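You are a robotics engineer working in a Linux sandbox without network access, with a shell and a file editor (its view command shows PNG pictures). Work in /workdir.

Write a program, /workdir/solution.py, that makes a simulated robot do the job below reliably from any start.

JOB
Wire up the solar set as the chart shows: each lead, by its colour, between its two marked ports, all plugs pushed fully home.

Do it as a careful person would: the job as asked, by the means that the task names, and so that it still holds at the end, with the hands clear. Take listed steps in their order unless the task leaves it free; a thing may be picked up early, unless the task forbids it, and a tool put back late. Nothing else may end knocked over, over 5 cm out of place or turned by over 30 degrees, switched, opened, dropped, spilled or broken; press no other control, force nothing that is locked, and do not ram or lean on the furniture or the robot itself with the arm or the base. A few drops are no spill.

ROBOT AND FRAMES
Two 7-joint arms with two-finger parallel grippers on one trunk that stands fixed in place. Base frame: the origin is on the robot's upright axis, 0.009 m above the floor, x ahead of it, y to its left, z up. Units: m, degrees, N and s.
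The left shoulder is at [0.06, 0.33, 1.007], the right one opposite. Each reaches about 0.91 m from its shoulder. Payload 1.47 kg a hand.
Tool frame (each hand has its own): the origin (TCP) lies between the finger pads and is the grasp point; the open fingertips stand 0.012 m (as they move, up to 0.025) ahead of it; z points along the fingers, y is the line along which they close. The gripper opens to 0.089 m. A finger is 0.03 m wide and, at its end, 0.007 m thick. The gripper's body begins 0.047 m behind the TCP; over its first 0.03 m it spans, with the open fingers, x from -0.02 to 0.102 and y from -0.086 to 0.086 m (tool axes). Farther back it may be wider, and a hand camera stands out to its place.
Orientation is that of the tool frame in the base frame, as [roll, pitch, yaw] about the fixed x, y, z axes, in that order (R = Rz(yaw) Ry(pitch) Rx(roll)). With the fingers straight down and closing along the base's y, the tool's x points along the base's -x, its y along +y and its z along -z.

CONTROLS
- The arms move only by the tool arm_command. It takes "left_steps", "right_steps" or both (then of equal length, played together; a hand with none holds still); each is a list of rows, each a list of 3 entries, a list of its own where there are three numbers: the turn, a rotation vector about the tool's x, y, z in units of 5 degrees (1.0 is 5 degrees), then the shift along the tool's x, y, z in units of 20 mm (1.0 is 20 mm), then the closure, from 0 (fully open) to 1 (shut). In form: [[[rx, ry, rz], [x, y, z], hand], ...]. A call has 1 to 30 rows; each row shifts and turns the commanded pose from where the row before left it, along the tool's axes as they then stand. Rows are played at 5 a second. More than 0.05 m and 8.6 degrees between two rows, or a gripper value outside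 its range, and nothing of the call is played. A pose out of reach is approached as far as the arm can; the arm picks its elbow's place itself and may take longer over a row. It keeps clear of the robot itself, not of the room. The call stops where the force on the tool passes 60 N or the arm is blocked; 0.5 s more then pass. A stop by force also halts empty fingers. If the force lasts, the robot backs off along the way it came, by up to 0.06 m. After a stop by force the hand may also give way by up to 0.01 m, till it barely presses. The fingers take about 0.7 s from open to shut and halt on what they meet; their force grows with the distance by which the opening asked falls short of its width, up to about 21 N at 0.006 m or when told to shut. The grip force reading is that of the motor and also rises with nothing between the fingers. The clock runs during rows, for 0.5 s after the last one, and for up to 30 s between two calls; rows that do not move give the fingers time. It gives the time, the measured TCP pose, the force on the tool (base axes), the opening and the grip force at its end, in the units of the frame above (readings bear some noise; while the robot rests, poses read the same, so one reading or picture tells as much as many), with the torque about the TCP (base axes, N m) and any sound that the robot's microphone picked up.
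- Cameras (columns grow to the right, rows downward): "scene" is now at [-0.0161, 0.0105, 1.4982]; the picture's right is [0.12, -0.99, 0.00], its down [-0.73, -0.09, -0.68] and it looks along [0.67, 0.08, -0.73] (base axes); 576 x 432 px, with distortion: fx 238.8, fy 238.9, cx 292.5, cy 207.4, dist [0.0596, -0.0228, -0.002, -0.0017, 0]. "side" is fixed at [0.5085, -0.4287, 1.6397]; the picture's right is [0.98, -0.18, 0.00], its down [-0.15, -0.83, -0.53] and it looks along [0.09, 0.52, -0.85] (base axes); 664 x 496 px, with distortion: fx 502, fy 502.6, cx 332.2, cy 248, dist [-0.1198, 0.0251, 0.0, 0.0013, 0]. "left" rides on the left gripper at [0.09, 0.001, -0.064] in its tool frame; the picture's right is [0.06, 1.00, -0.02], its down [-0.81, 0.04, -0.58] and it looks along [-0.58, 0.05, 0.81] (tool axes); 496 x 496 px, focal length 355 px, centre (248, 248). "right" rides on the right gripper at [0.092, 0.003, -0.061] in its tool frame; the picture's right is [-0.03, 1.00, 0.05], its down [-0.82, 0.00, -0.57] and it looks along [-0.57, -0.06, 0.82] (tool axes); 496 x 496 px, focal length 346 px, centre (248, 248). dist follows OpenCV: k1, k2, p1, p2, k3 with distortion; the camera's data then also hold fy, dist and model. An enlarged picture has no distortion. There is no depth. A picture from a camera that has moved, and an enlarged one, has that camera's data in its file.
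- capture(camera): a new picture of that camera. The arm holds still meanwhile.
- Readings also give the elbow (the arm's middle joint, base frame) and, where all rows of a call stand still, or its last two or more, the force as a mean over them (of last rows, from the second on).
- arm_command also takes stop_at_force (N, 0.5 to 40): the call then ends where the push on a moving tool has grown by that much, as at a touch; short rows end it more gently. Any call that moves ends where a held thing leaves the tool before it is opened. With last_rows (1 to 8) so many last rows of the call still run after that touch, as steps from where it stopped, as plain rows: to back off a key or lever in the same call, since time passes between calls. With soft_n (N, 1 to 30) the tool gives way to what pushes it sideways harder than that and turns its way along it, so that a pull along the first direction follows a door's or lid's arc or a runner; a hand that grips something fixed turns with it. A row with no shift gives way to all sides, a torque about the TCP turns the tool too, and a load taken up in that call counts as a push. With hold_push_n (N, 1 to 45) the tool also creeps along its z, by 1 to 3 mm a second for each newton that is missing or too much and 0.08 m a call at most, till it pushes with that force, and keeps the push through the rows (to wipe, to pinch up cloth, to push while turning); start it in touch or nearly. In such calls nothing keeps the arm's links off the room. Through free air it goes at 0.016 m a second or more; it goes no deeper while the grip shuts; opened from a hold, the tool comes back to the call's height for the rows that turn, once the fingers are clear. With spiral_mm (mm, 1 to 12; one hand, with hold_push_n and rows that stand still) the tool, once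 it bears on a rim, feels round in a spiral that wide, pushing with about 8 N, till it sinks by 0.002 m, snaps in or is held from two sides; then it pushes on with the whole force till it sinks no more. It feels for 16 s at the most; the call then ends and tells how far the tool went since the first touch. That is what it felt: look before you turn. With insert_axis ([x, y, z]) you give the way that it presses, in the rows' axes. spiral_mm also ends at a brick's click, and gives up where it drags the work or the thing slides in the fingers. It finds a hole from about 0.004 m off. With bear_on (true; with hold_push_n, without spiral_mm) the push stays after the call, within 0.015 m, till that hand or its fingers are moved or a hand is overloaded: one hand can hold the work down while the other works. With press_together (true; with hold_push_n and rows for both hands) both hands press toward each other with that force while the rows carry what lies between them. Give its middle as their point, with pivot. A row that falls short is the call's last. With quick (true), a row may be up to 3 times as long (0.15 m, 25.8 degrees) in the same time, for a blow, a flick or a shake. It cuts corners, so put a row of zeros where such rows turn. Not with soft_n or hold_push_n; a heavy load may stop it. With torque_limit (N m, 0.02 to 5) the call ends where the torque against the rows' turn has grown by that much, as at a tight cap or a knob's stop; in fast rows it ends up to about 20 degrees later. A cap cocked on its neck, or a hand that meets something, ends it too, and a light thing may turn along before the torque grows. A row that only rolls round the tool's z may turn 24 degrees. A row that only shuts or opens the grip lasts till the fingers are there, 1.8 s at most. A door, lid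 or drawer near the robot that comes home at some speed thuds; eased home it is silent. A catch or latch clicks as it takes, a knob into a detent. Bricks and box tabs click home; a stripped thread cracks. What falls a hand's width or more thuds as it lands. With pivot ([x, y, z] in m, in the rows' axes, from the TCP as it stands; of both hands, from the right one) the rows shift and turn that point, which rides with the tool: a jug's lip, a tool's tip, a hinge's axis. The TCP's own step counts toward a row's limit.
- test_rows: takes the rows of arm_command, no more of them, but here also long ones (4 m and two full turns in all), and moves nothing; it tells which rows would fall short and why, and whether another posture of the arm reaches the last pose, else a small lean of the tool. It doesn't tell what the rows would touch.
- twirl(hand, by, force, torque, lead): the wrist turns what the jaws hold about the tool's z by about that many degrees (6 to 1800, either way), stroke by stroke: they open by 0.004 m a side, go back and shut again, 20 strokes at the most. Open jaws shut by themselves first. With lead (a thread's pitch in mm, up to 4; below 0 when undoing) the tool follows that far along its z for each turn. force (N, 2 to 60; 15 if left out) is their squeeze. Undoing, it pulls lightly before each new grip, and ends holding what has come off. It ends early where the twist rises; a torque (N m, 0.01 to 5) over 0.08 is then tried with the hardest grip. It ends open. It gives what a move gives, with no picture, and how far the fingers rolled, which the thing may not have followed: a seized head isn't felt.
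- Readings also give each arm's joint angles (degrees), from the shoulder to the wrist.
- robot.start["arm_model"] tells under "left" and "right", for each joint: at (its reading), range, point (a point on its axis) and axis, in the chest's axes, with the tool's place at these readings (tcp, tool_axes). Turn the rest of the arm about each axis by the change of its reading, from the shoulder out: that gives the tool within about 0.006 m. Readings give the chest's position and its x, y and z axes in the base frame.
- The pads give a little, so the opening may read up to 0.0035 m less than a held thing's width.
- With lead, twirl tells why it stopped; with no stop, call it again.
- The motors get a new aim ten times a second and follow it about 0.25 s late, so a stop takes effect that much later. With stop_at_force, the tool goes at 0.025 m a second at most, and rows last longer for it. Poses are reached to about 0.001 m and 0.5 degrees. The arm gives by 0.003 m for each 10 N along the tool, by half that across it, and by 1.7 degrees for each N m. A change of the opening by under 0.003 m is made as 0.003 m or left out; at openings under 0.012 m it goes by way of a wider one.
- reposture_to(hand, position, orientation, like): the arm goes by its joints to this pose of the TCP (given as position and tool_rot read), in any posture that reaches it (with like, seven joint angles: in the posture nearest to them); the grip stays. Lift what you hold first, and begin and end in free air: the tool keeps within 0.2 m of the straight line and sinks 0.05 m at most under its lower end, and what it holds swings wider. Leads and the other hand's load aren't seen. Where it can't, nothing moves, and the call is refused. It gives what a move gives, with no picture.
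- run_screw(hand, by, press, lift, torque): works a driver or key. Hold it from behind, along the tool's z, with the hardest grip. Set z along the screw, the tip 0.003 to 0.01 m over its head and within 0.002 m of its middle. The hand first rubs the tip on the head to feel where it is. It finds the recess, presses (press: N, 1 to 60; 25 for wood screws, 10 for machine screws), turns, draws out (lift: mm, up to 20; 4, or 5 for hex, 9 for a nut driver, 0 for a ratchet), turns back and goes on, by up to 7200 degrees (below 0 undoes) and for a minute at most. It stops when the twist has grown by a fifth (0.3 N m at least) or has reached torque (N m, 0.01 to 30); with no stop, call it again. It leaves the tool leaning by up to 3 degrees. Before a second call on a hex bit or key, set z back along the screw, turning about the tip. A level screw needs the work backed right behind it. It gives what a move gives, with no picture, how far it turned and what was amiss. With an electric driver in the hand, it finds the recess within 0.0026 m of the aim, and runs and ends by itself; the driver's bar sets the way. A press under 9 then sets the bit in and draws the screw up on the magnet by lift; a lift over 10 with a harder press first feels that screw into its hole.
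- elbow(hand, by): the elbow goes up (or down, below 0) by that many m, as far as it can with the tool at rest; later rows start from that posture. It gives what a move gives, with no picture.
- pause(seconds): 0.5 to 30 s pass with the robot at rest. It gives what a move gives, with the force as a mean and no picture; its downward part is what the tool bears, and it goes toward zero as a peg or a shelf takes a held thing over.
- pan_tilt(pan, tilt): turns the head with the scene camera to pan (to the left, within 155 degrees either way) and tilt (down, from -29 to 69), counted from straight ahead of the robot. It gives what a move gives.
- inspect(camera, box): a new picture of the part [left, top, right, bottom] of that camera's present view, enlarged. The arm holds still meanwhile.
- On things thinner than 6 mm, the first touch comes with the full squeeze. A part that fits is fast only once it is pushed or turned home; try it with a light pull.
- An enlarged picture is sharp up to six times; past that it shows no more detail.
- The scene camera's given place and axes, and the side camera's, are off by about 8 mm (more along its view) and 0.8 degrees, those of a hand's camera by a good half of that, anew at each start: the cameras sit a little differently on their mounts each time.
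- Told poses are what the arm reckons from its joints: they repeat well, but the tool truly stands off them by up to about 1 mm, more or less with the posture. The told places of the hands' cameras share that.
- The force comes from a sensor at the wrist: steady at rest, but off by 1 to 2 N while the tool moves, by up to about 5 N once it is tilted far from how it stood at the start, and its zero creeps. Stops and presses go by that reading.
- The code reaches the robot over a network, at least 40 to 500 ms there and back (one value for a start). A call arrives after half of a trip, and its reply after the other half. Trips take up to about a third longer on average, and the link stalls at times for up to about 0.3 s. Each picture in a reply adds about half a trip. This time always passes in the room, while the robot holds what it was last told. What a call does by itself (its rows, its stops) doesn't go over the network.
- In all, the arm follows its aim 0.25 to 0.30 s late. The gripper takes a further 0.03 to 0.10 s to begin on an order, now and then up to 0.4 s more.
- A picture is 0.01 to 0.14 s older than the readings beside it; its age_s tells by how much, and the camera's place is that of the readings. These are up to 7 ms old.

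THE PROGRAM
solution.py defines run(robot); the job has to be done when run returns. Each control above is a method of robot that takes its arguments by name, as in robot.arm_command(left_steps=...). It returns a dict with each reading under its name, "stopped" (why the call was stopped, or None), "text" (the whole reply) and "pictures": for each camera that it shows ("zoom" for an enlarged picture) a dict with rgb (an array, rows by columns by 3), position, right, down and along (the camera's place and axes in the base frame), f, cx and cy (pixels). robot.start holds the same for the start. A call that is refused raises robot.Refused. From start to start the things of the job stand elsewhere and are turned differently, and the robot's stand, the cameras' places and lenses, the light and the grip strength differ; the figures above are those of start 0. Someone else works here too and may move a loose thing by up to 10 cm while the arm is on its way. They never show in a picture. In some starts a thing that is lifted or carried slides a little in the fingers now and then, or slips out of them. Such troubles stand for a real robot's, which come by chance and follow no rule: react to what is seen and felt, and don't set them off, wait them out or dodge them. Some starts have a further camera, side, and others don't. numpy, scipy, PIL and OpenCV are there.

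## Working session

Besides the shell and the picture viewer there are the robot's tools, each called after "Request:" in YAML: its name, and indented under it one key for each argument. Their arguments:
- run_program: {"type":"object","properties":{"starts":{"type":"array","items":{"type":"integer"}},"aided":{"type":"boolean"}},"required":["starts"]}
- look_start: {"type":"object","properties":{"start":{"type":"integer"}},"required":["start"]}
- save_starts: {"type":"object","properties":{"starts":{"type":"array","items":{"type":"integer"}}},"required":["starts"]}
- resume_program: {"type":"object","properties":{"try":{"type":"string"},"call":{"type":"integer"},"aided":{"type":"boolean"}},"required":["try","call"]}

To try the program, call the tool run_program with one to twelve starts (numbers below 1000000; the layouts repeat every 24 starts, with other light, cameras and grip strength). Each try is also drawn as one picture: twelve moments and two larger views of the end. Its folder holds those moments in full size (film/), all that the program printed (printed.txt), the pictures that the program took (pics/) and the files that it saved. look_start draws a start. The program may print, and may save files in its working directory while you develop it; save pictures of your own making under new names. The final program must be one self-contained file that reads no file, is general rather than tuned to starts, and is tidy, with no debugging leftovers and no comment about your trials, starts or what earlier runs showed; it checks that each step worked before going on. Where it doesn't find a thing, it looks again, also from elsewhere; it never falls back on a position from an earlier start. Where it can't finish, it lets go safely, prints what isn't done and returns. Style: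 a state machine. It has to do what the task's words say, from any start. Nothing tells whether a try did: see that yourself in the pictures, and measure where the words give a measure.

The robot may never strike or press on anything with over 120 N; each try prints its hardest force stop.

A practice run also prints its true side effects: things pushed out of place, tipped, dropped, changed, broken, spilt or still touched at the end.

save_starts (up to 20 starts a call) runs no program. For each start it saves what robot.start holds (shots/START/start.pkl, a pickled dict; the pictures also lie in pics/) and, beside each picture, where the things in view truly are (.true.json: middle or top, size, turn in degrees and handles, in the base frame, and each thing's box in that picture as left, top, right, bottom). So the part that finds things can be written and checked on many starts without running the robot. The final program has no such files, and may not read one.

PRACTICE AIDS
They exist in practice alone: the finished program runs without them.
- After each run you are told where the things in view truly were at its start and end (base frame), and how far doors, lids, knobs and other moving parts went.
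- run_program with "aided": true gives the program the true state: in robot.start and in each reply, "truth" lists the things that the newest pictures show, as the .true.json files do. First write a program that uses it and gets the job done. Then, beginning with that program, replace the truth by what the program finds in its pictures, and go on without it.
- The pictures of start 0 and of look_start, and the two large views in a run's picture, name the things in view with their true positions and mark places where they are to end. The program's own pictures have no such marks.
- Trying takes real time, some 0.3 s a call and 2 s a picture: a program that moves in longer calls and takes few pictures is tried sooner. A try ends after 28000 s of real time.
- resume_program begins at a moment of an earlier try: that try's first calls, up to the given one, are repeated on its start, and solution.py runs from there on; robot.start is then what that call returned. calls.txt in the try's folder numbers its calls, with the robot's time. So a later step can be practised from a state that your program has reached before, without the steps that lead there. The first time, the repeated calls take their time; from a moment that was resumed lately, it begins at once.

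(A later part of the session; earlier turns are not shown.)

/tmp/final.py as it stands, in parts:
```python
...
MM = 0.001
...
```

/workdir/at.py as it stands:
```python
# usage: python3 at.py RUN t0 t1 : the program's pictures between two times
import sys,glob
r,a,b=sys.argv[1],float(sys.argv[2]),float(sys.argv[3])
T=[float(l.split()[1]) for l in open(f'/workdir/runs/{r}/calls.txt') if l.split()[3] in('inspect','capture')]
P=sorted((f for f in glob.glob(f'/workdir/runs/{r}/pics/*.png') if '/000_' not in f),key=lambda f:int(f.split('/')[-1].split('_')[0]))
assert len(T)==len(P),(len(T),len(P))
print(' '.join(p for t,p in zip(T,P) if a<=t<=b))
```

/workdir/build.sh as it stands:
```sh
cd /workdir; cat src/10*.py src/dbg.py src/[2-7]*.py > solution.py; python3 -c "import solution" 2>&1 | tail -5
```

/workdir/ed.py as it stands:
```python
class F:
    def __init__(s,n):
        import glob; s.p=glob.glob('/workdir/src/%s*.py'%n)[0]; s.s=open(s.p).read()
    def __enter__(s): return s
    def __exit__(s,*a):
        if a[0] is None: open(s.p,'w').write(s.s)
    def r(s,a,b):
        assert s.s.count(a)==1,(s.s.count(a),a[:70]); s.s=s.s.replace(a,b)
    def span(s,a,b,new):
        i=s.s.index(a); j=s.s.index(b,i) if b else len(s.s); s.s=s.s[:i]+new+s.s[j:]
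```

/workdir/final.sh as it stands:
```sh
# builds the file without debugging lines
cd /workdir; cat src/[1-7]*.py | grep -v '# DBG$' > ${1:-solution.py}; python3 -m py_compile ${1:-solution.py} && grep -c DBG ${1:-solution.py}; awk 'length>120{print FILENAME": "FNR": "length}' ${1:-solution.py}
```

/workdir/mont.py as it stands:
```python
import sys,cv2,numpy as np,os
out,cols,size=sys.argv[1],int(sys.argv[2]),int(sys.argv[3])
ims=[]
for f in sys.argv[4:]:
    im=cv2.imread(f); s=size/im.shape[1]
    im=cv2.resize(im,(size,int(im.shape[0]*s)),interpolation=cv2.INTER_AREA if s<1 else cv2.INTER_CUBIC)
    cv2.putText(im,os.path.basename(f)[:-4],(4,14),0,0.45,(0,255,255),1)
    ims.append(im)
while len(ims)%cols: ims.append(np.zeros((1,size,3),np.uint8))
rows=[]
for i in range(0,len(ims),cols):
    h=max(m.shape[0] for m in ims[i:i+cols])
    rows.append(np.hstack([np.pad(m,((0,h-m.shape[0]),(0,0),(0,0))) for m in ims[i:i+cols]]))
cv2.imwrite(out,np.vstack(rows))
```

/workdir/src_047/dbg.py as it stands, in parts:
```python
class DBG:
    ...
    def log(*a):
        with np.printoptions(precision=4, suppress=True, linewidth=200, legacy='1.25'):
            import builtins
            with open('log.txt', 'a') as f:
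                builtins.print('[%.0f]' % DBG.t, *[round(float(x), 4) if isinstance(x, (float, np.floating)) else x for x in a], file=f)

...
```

View /tmp/m.png

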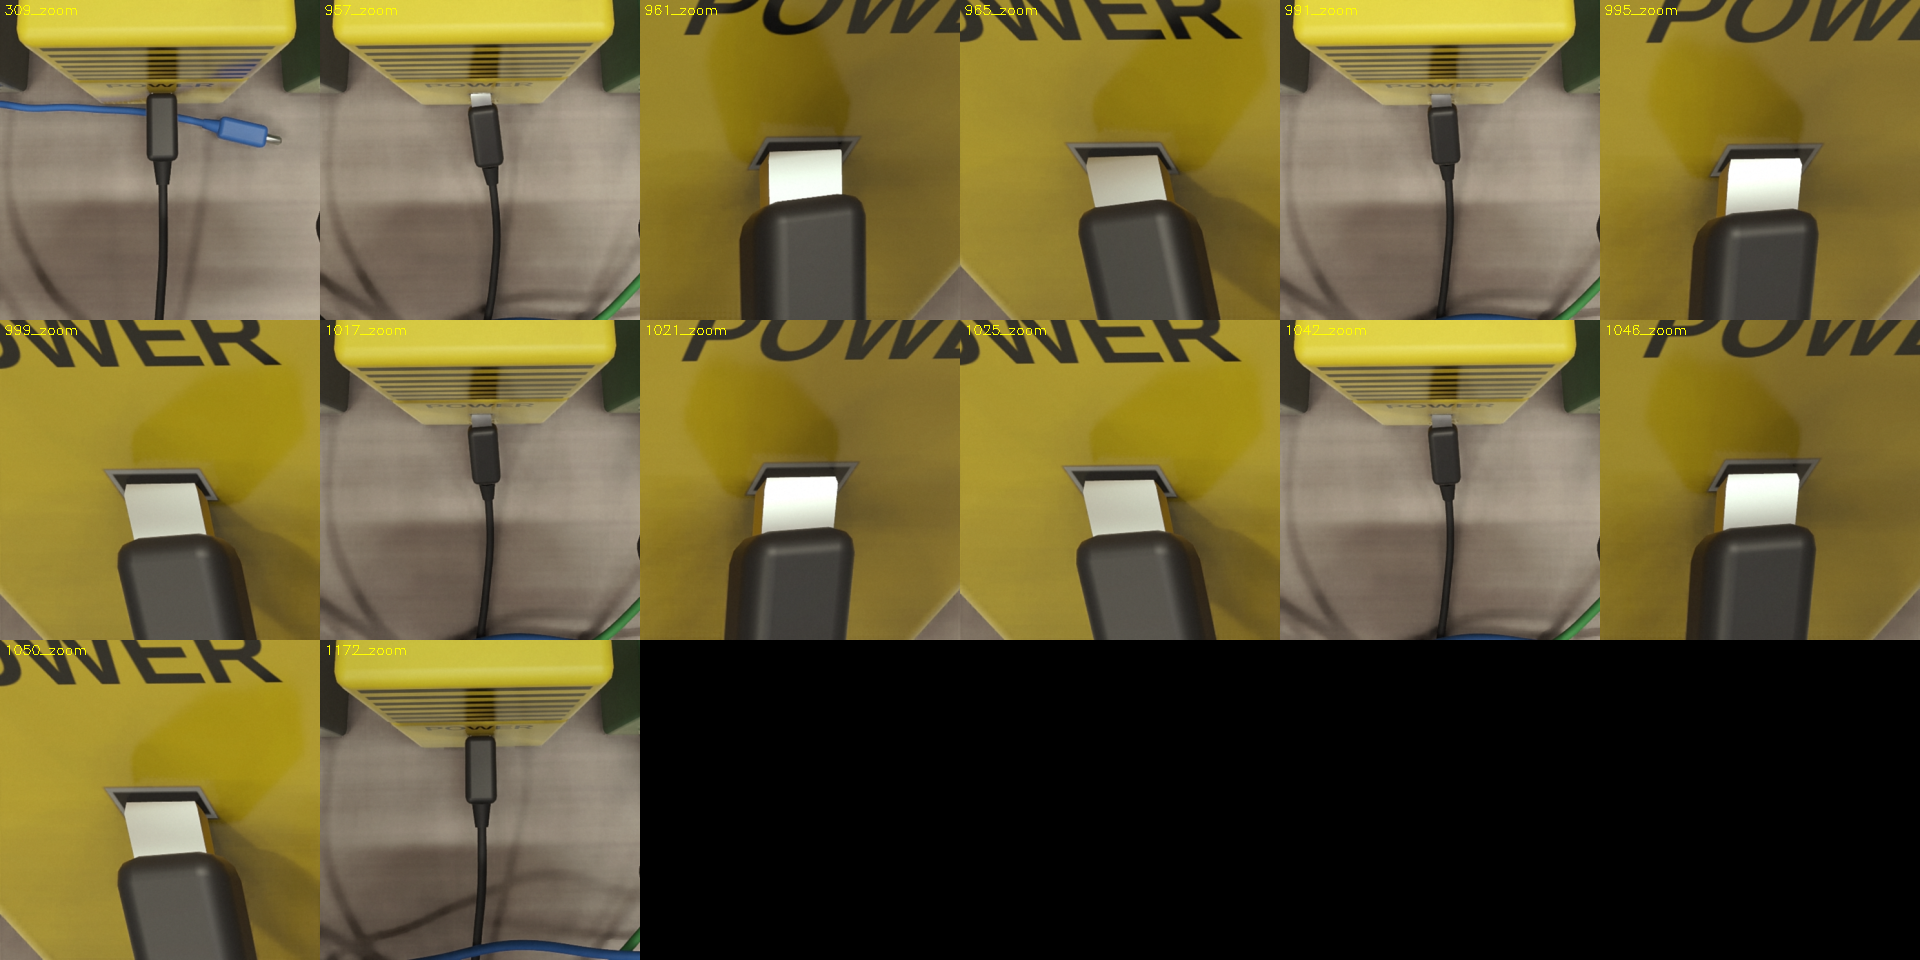

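```bash
cd /workdir && grep "gap " runs/047_start82/log.txt | tail -22 | cut -c1-100; python3 mont.py /tmp/m.png 4 480 $(for t in $(grep "gap WEATHER" runs/047_start82/log.txt | sed 's/\[\([0-9]*\)\].*/\1/'); do python3 at.py 047_start82 $((t-7)) $((t+1)); done) $(python3 at.py 050_start82 970 974); grep -n "def body_end" -A26 src/40_leads.py; grep -n "def area" -A8 src/40_leads.py
```

```text
[579] gap CHARGE CONTROLLER SOLAR True 139.0 -0.5121 True
[686] gap WEATHER RADIO POWER True 138.0 0.6978 True
[1752] gap CAMP LANTERN POWER True 140.0 0.1376 True
[1897] gap HOUSE BATTERY USB True 140.0 0.178 True
[1967] gap HOUSE BATTERY LAMP True 140.0 0.2945 True
[2030] gap CABIN FAN POWER True 139.0 0.0023 True
[2148] gap HOUSE BATTERY FAN True 139.0 0.1412 True
[2168] gap SOLAR PANEL OUT True 141.0 0.4122 False
[2176] gap CHARGE CONTROLLER SOLAR True 140.0 0.7645 False
[2207] gap CHARGE CONTROLLER SOLAR True 140.0 0.3908 False
[2217] gap CHARGE CONTROLLER BATTERY True 140.0 0.0908 False
[2226] gap HOUSE BATTERY CHARGE True 142.0 1.0938 False
[2261] gap HOUSE BATTERY CHARGE True 141.0 0.5951 False
[2280] gap HOUSE BATTERY LAMP True 140.0 0.5075 False
[2290] gap HOUSE BATTERY USB True 29.0 0.4733 False
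[2298] gap WEATHER RADIO POWER True 39.0 7.1176 False
[2334] gap WEATHER RADIO POWER True 80.0 -0.3134 False
[2342] gap CAMP LANTERN POWER True 139.0 0.0318 False
[2351] gap CABIN FAN POWER True 140.0 0.1254 False
[2371] gap CHARGE CONTROLLER BATTERY True 141.0 0.6307 False
[2390] gap HOUSE BATTERY FAN True 139.0 -0.1839 False
[2398] gap HOUSE BATTERY USB True 29.0 0.2822 False
164:    def body_end(self, plug, way, least, most):
165-        """How far ahead of (way 1) or behind (way -1) the plug's middle its body ends."""
166-        along, ink = np.arange(least, most, 0.2 * MM), self.ink(plug.colour)
167-        return falling_edge(sum(self.sheet.read(ink, plug.point(way * along, left * MM))
168-                                for left in (-4.8, -4, 4, 4.8)), along)
169-
170-    def area(self, colours, point, heading, alongs, lefts):
171-        """How many square mm of a patch about a point, given in mm along and left of a heading, show these leads."""
172-        patch = point + grid(alongs, lefts) @ [ahead(heading), leftward(heading)]
173-        shown = np.max([self.sheet.read(self.layers[colour], patch) for colour in colours], 0) > 0.6
174-        return float(shown.sum() * alongs.step * lefts.step)
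175-
176-    def sharpened(self, plug):
177-        """The plug with its pose and size taken from the four edges of its body."""
178-        ink = self.ink(plug.colour)
179-        across = np.arange(4, 13.5, 0.2) * MM
180-        stations = np.arange(-9, 10, 3) * MM
181-        sides = np.array([[side * falling_edge(self.sheet.read(ink, plug.point(station, side * across)), across)
182-                           for side in (1, -1)] for station in stations])
183-        centres = sides.mean(1)
184-        slope = np.median([(centres[j] - centres[i]) / (stations[j] - stations[i])
185-                           for i, j in itertools.combinations(range(len(stations)), 2) if j > i + 1])
186-        plug.middle = plug.point(0.0, np.median(centres - slope * stations))
187-        plug.heading += float(np.clip(np.degrees(slope), -10, 10))
188-        plug.width = np.median(sides[:, 0] - sides[:, 1]) - self.smear(plug.middle, leftward(plug.heading), 9 * MM)
189-        rear = self.body_end(plug, -1, 9 * MM, (21 if plug.colour == 'black' else 17.5) * MM)
190-        front = self.body_end(plug, 1, 22.5 * MM - rear, 31 * MM - rear)
170:    def area(self, colours, point, heading, alongs, lefts):
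171-        """How many square mm of a patch about a point, given in mm along and left of a heading, show these leads."""
172-        patch = point + grid(alongs, lefts) @ [ahead(heading), leftward(heading)]
173-        shown = np.max([self.sheet.read(self.layers[colour], patch) for colour in colours], 0) > 0.6
174-        return float(shown.sum() * alongs.step * lefts.step)
175-
176-    def sharpened(self, plug):
177-        """The plug with its pose and size taken from the four edges of its body."""
178-        ink = self.ink(plug.colour)Traceback (most recent call last):
  File "/workdir/at.py", line 6, in <module>
    assert len(T)==len(P),(len(T),len(P))
           ^^^^^^^^^^^^^^
AssertionError: (189, 10)
```

View /tmp/m.png

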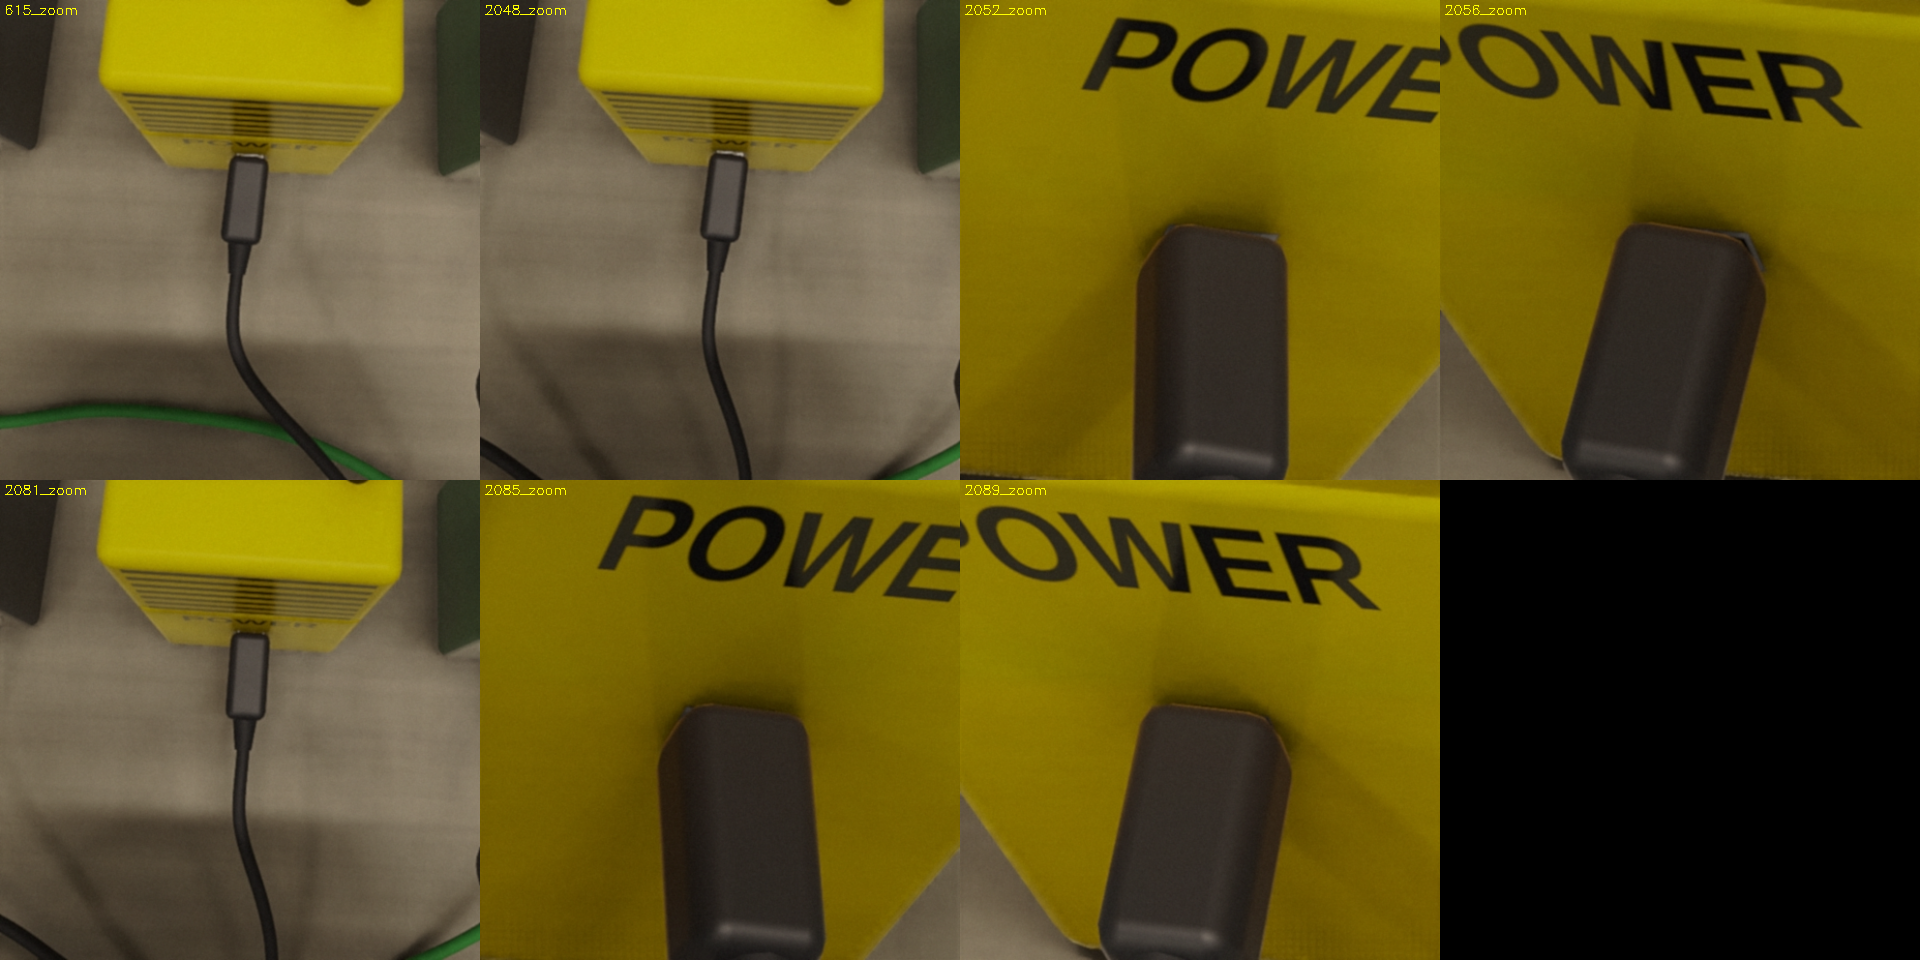

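```bash
cd /workdir && cat > /tmp/a.py <<'E'
import glob,re,numpy as np,collections,subprocess
G=collections.defaultdict(list); big=[]
for r in sorted(glob.glob('/workdir/runs/04[3-7]_start*/log.txt')):
    last=None
    for l in open(r):
        m=re.search(r'\] push \[ *(\S+)',l)
        if m: last=float(m[1])
        m=re.match(r'\[(\d+)\] gap (.*) True (\S+) (\S+) True',l)
        if m:
            k='usb_a' if 'USB' in m[2] else 'usb_c' if 'RADIO' in m[2] else 'round'
            G[k].append((float(m[4]),last))
            if float(m[4])>0.55 and '044' not in r: big.append((r.split('/')[-2],int(m[1]),m[2],float(m[4]),last))
for k,v in G.items(): v=np.array(v); print(k,len(v),np.percentile(v[:,0],[1,10,50,90,97,100]).round(2),np.percentile(-v[:,1],[1,10,50,90]).round(0))
fs=[]
for b in big:
    print(b); fs.append(subprocess.check_output(['python3','at.py',b[0],str(b[1]-2),str(b[1]+1)]).decode().split()[-1])
subprocess.call(['python3','mont.py','/tmp/m.png','5','390']+fs[:15])
E
python3 /tmp/a.py 2>&1 | tail -40
```

```text
round 322 [-1.41 -0.86 -0.32  0.19  0.48  2.04] [ 7.  9. 18. 24.]
usb_c 43 [-0.29 -0.11  0.21  0.62  0.71  0.89] [ 8.  9. 15. 22.]
usb_a 41 [-0.29 -0.08  0.2   0.68  0.77  0.8 ] [ 7. 10. 16. 20.]
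('043_start73', 1356, 'CHARGE CONTROLLER SOLAR', 2.0394, -8.4)
('043_start74', 1018, 'CABIN FAN POWER', 1.2907, -20.4)
('043_start77', 464, 'CAMP LANTERN POWER', 0.6741, -7.3)
('043_start77', 730, 'CABIN FAN POWER', 0.5991, -8.3)
('043_start79', 263, 'WEATHER RADIO POWER', 0.5954, -15.1)
('043_start81', 1090, 'WEATHER RADIO POWER', 0.6061, -15.4)
('043_start84', 470, 'HOUSE BATTERY USB', 0.7969, -12.6)
('043_start87', 723, 'HOUSE BATTERY USB', 0.7024, -8.6)
('045_start74', 339, 'HOUSE BATTERY USB', 0.6115, -19.0)
('045_start81', 968, 'WEATHER RADIO POWER', 0.7039, -18.3)
('045_start81', 1072, 'CAMP LANTERN POWER', 0.7309, -18.3)
('045_start84', 753, 'CHARGE CONTROLLER SOLAR', 1.8906, -19.5)
('046_start117', 500, 'HOUSE BATTERY USB', 0.787, -15.3)
('046_start91', 304, 'HOUSE BATTERY USB', 0.6785, -16.1)
('046_start91', 873, 'WEATHER RADIO POWER', 0.58, -9.3)
('046_start94', 607, 'WEATHER RADIO POWER', 0.5887, -8.5)
('046_start95', 222, 'CABIN FAN POWER', 1.1944, -16.5)
('046_start95', 703, 'WEATHER RADIO POWER', 0.5831, -14.7)
('046_start98', 786, 'WEATHER RADIO POWER', 0.6252, -25.9)
('046_start99', 979, 'WEATHER RADIO POWER', 0.7083, -11.8)
('047_start101', 300, 'HOUSE BATTERY USB', 0.6759, -18.5)
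('047_start103', 621, 'WEATHER RADIO POWER', 0.8908, -21.2)
('047_start104', 1005, 'CAMP LANTERN POWER', 0.7255, -16.0)
('047_start82', 686, 'WEATHER RADIO POWER', 0.6978, -16.9)
```

View /tmp/m.png

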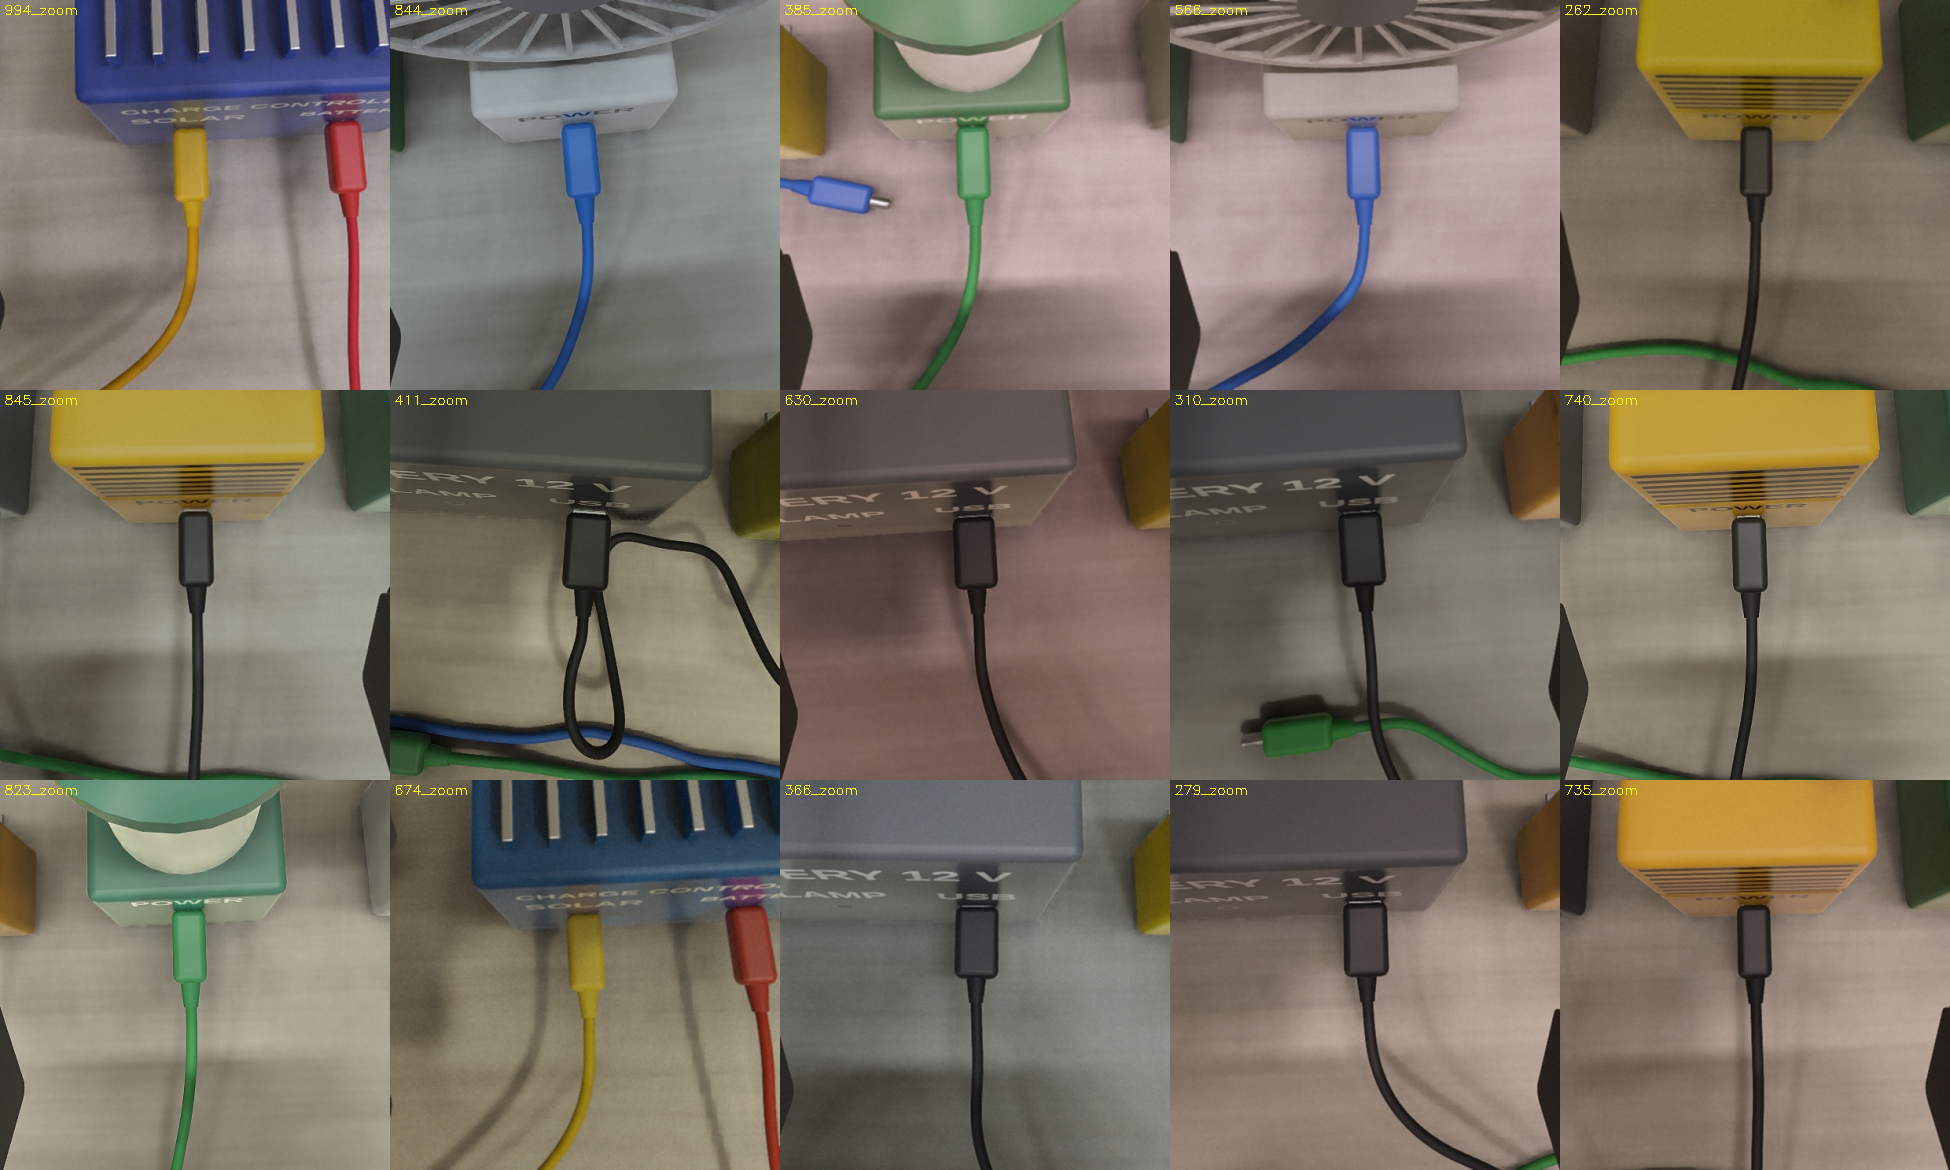

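```bash
cd /workdir && cat > /tmp/e.py <<'E'
from ed import F
with F('70') as f:
    f.r('''USUAL_PUSH = 25.0 ''','''USUAL_PUSH = 23.0 ''')
    f.r('''[(0, 0, 25), (0, -3.5, 15)''','''[(0, 0, 23), (0, -3.5, 15)''')
    f.r('''PITCHES = [(6, 0), (11, 0), (0, 0)]''','''PITCHES = [(8, 0), (13, 0), (0, 0)]''')
    f.r('''        if errand.snapped:      # the gap then mostly tells by how much the plug's length was misjudged
            widest = (4 if unmoved else 2.5 if snapped else 1.2) * MM
''','''        if errand.snapped:      # what a press then leaves of the gap tells by how much the plug's length was misjudged
            widest = (0.5 if not errand.presses else 4 if unmoved else 2.5 if snapped else 1.2) * MM
''')
    f.r('''        if port.home and (snapped or errand.presses > 1):''','''        if port.home and (errand.snapped or errand.presses > 1):''')
with F('20') as f:
    f.r('''            step = 3 * MM if 18 < force < 30 and not snapped else 2 * MM
''','')
    f.r('''        sideways = np.eye(3) - np.outer(direction, direction)
''','''        sideways, step = np.eye(3) - np.outer(direction, direction), 2 * MM
''')
    f.r('''        for _ in range(20):
            load''','''        for _ in range(22):
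            load''')
E
python3 /tmp/e.py 2>&1 | tail -3; sh final.sh /tmp/final.py; python3 exp/unused.py /tmp/final.py; sh build.sh; cp -r src src_052
```

```text
0
undefined []
```

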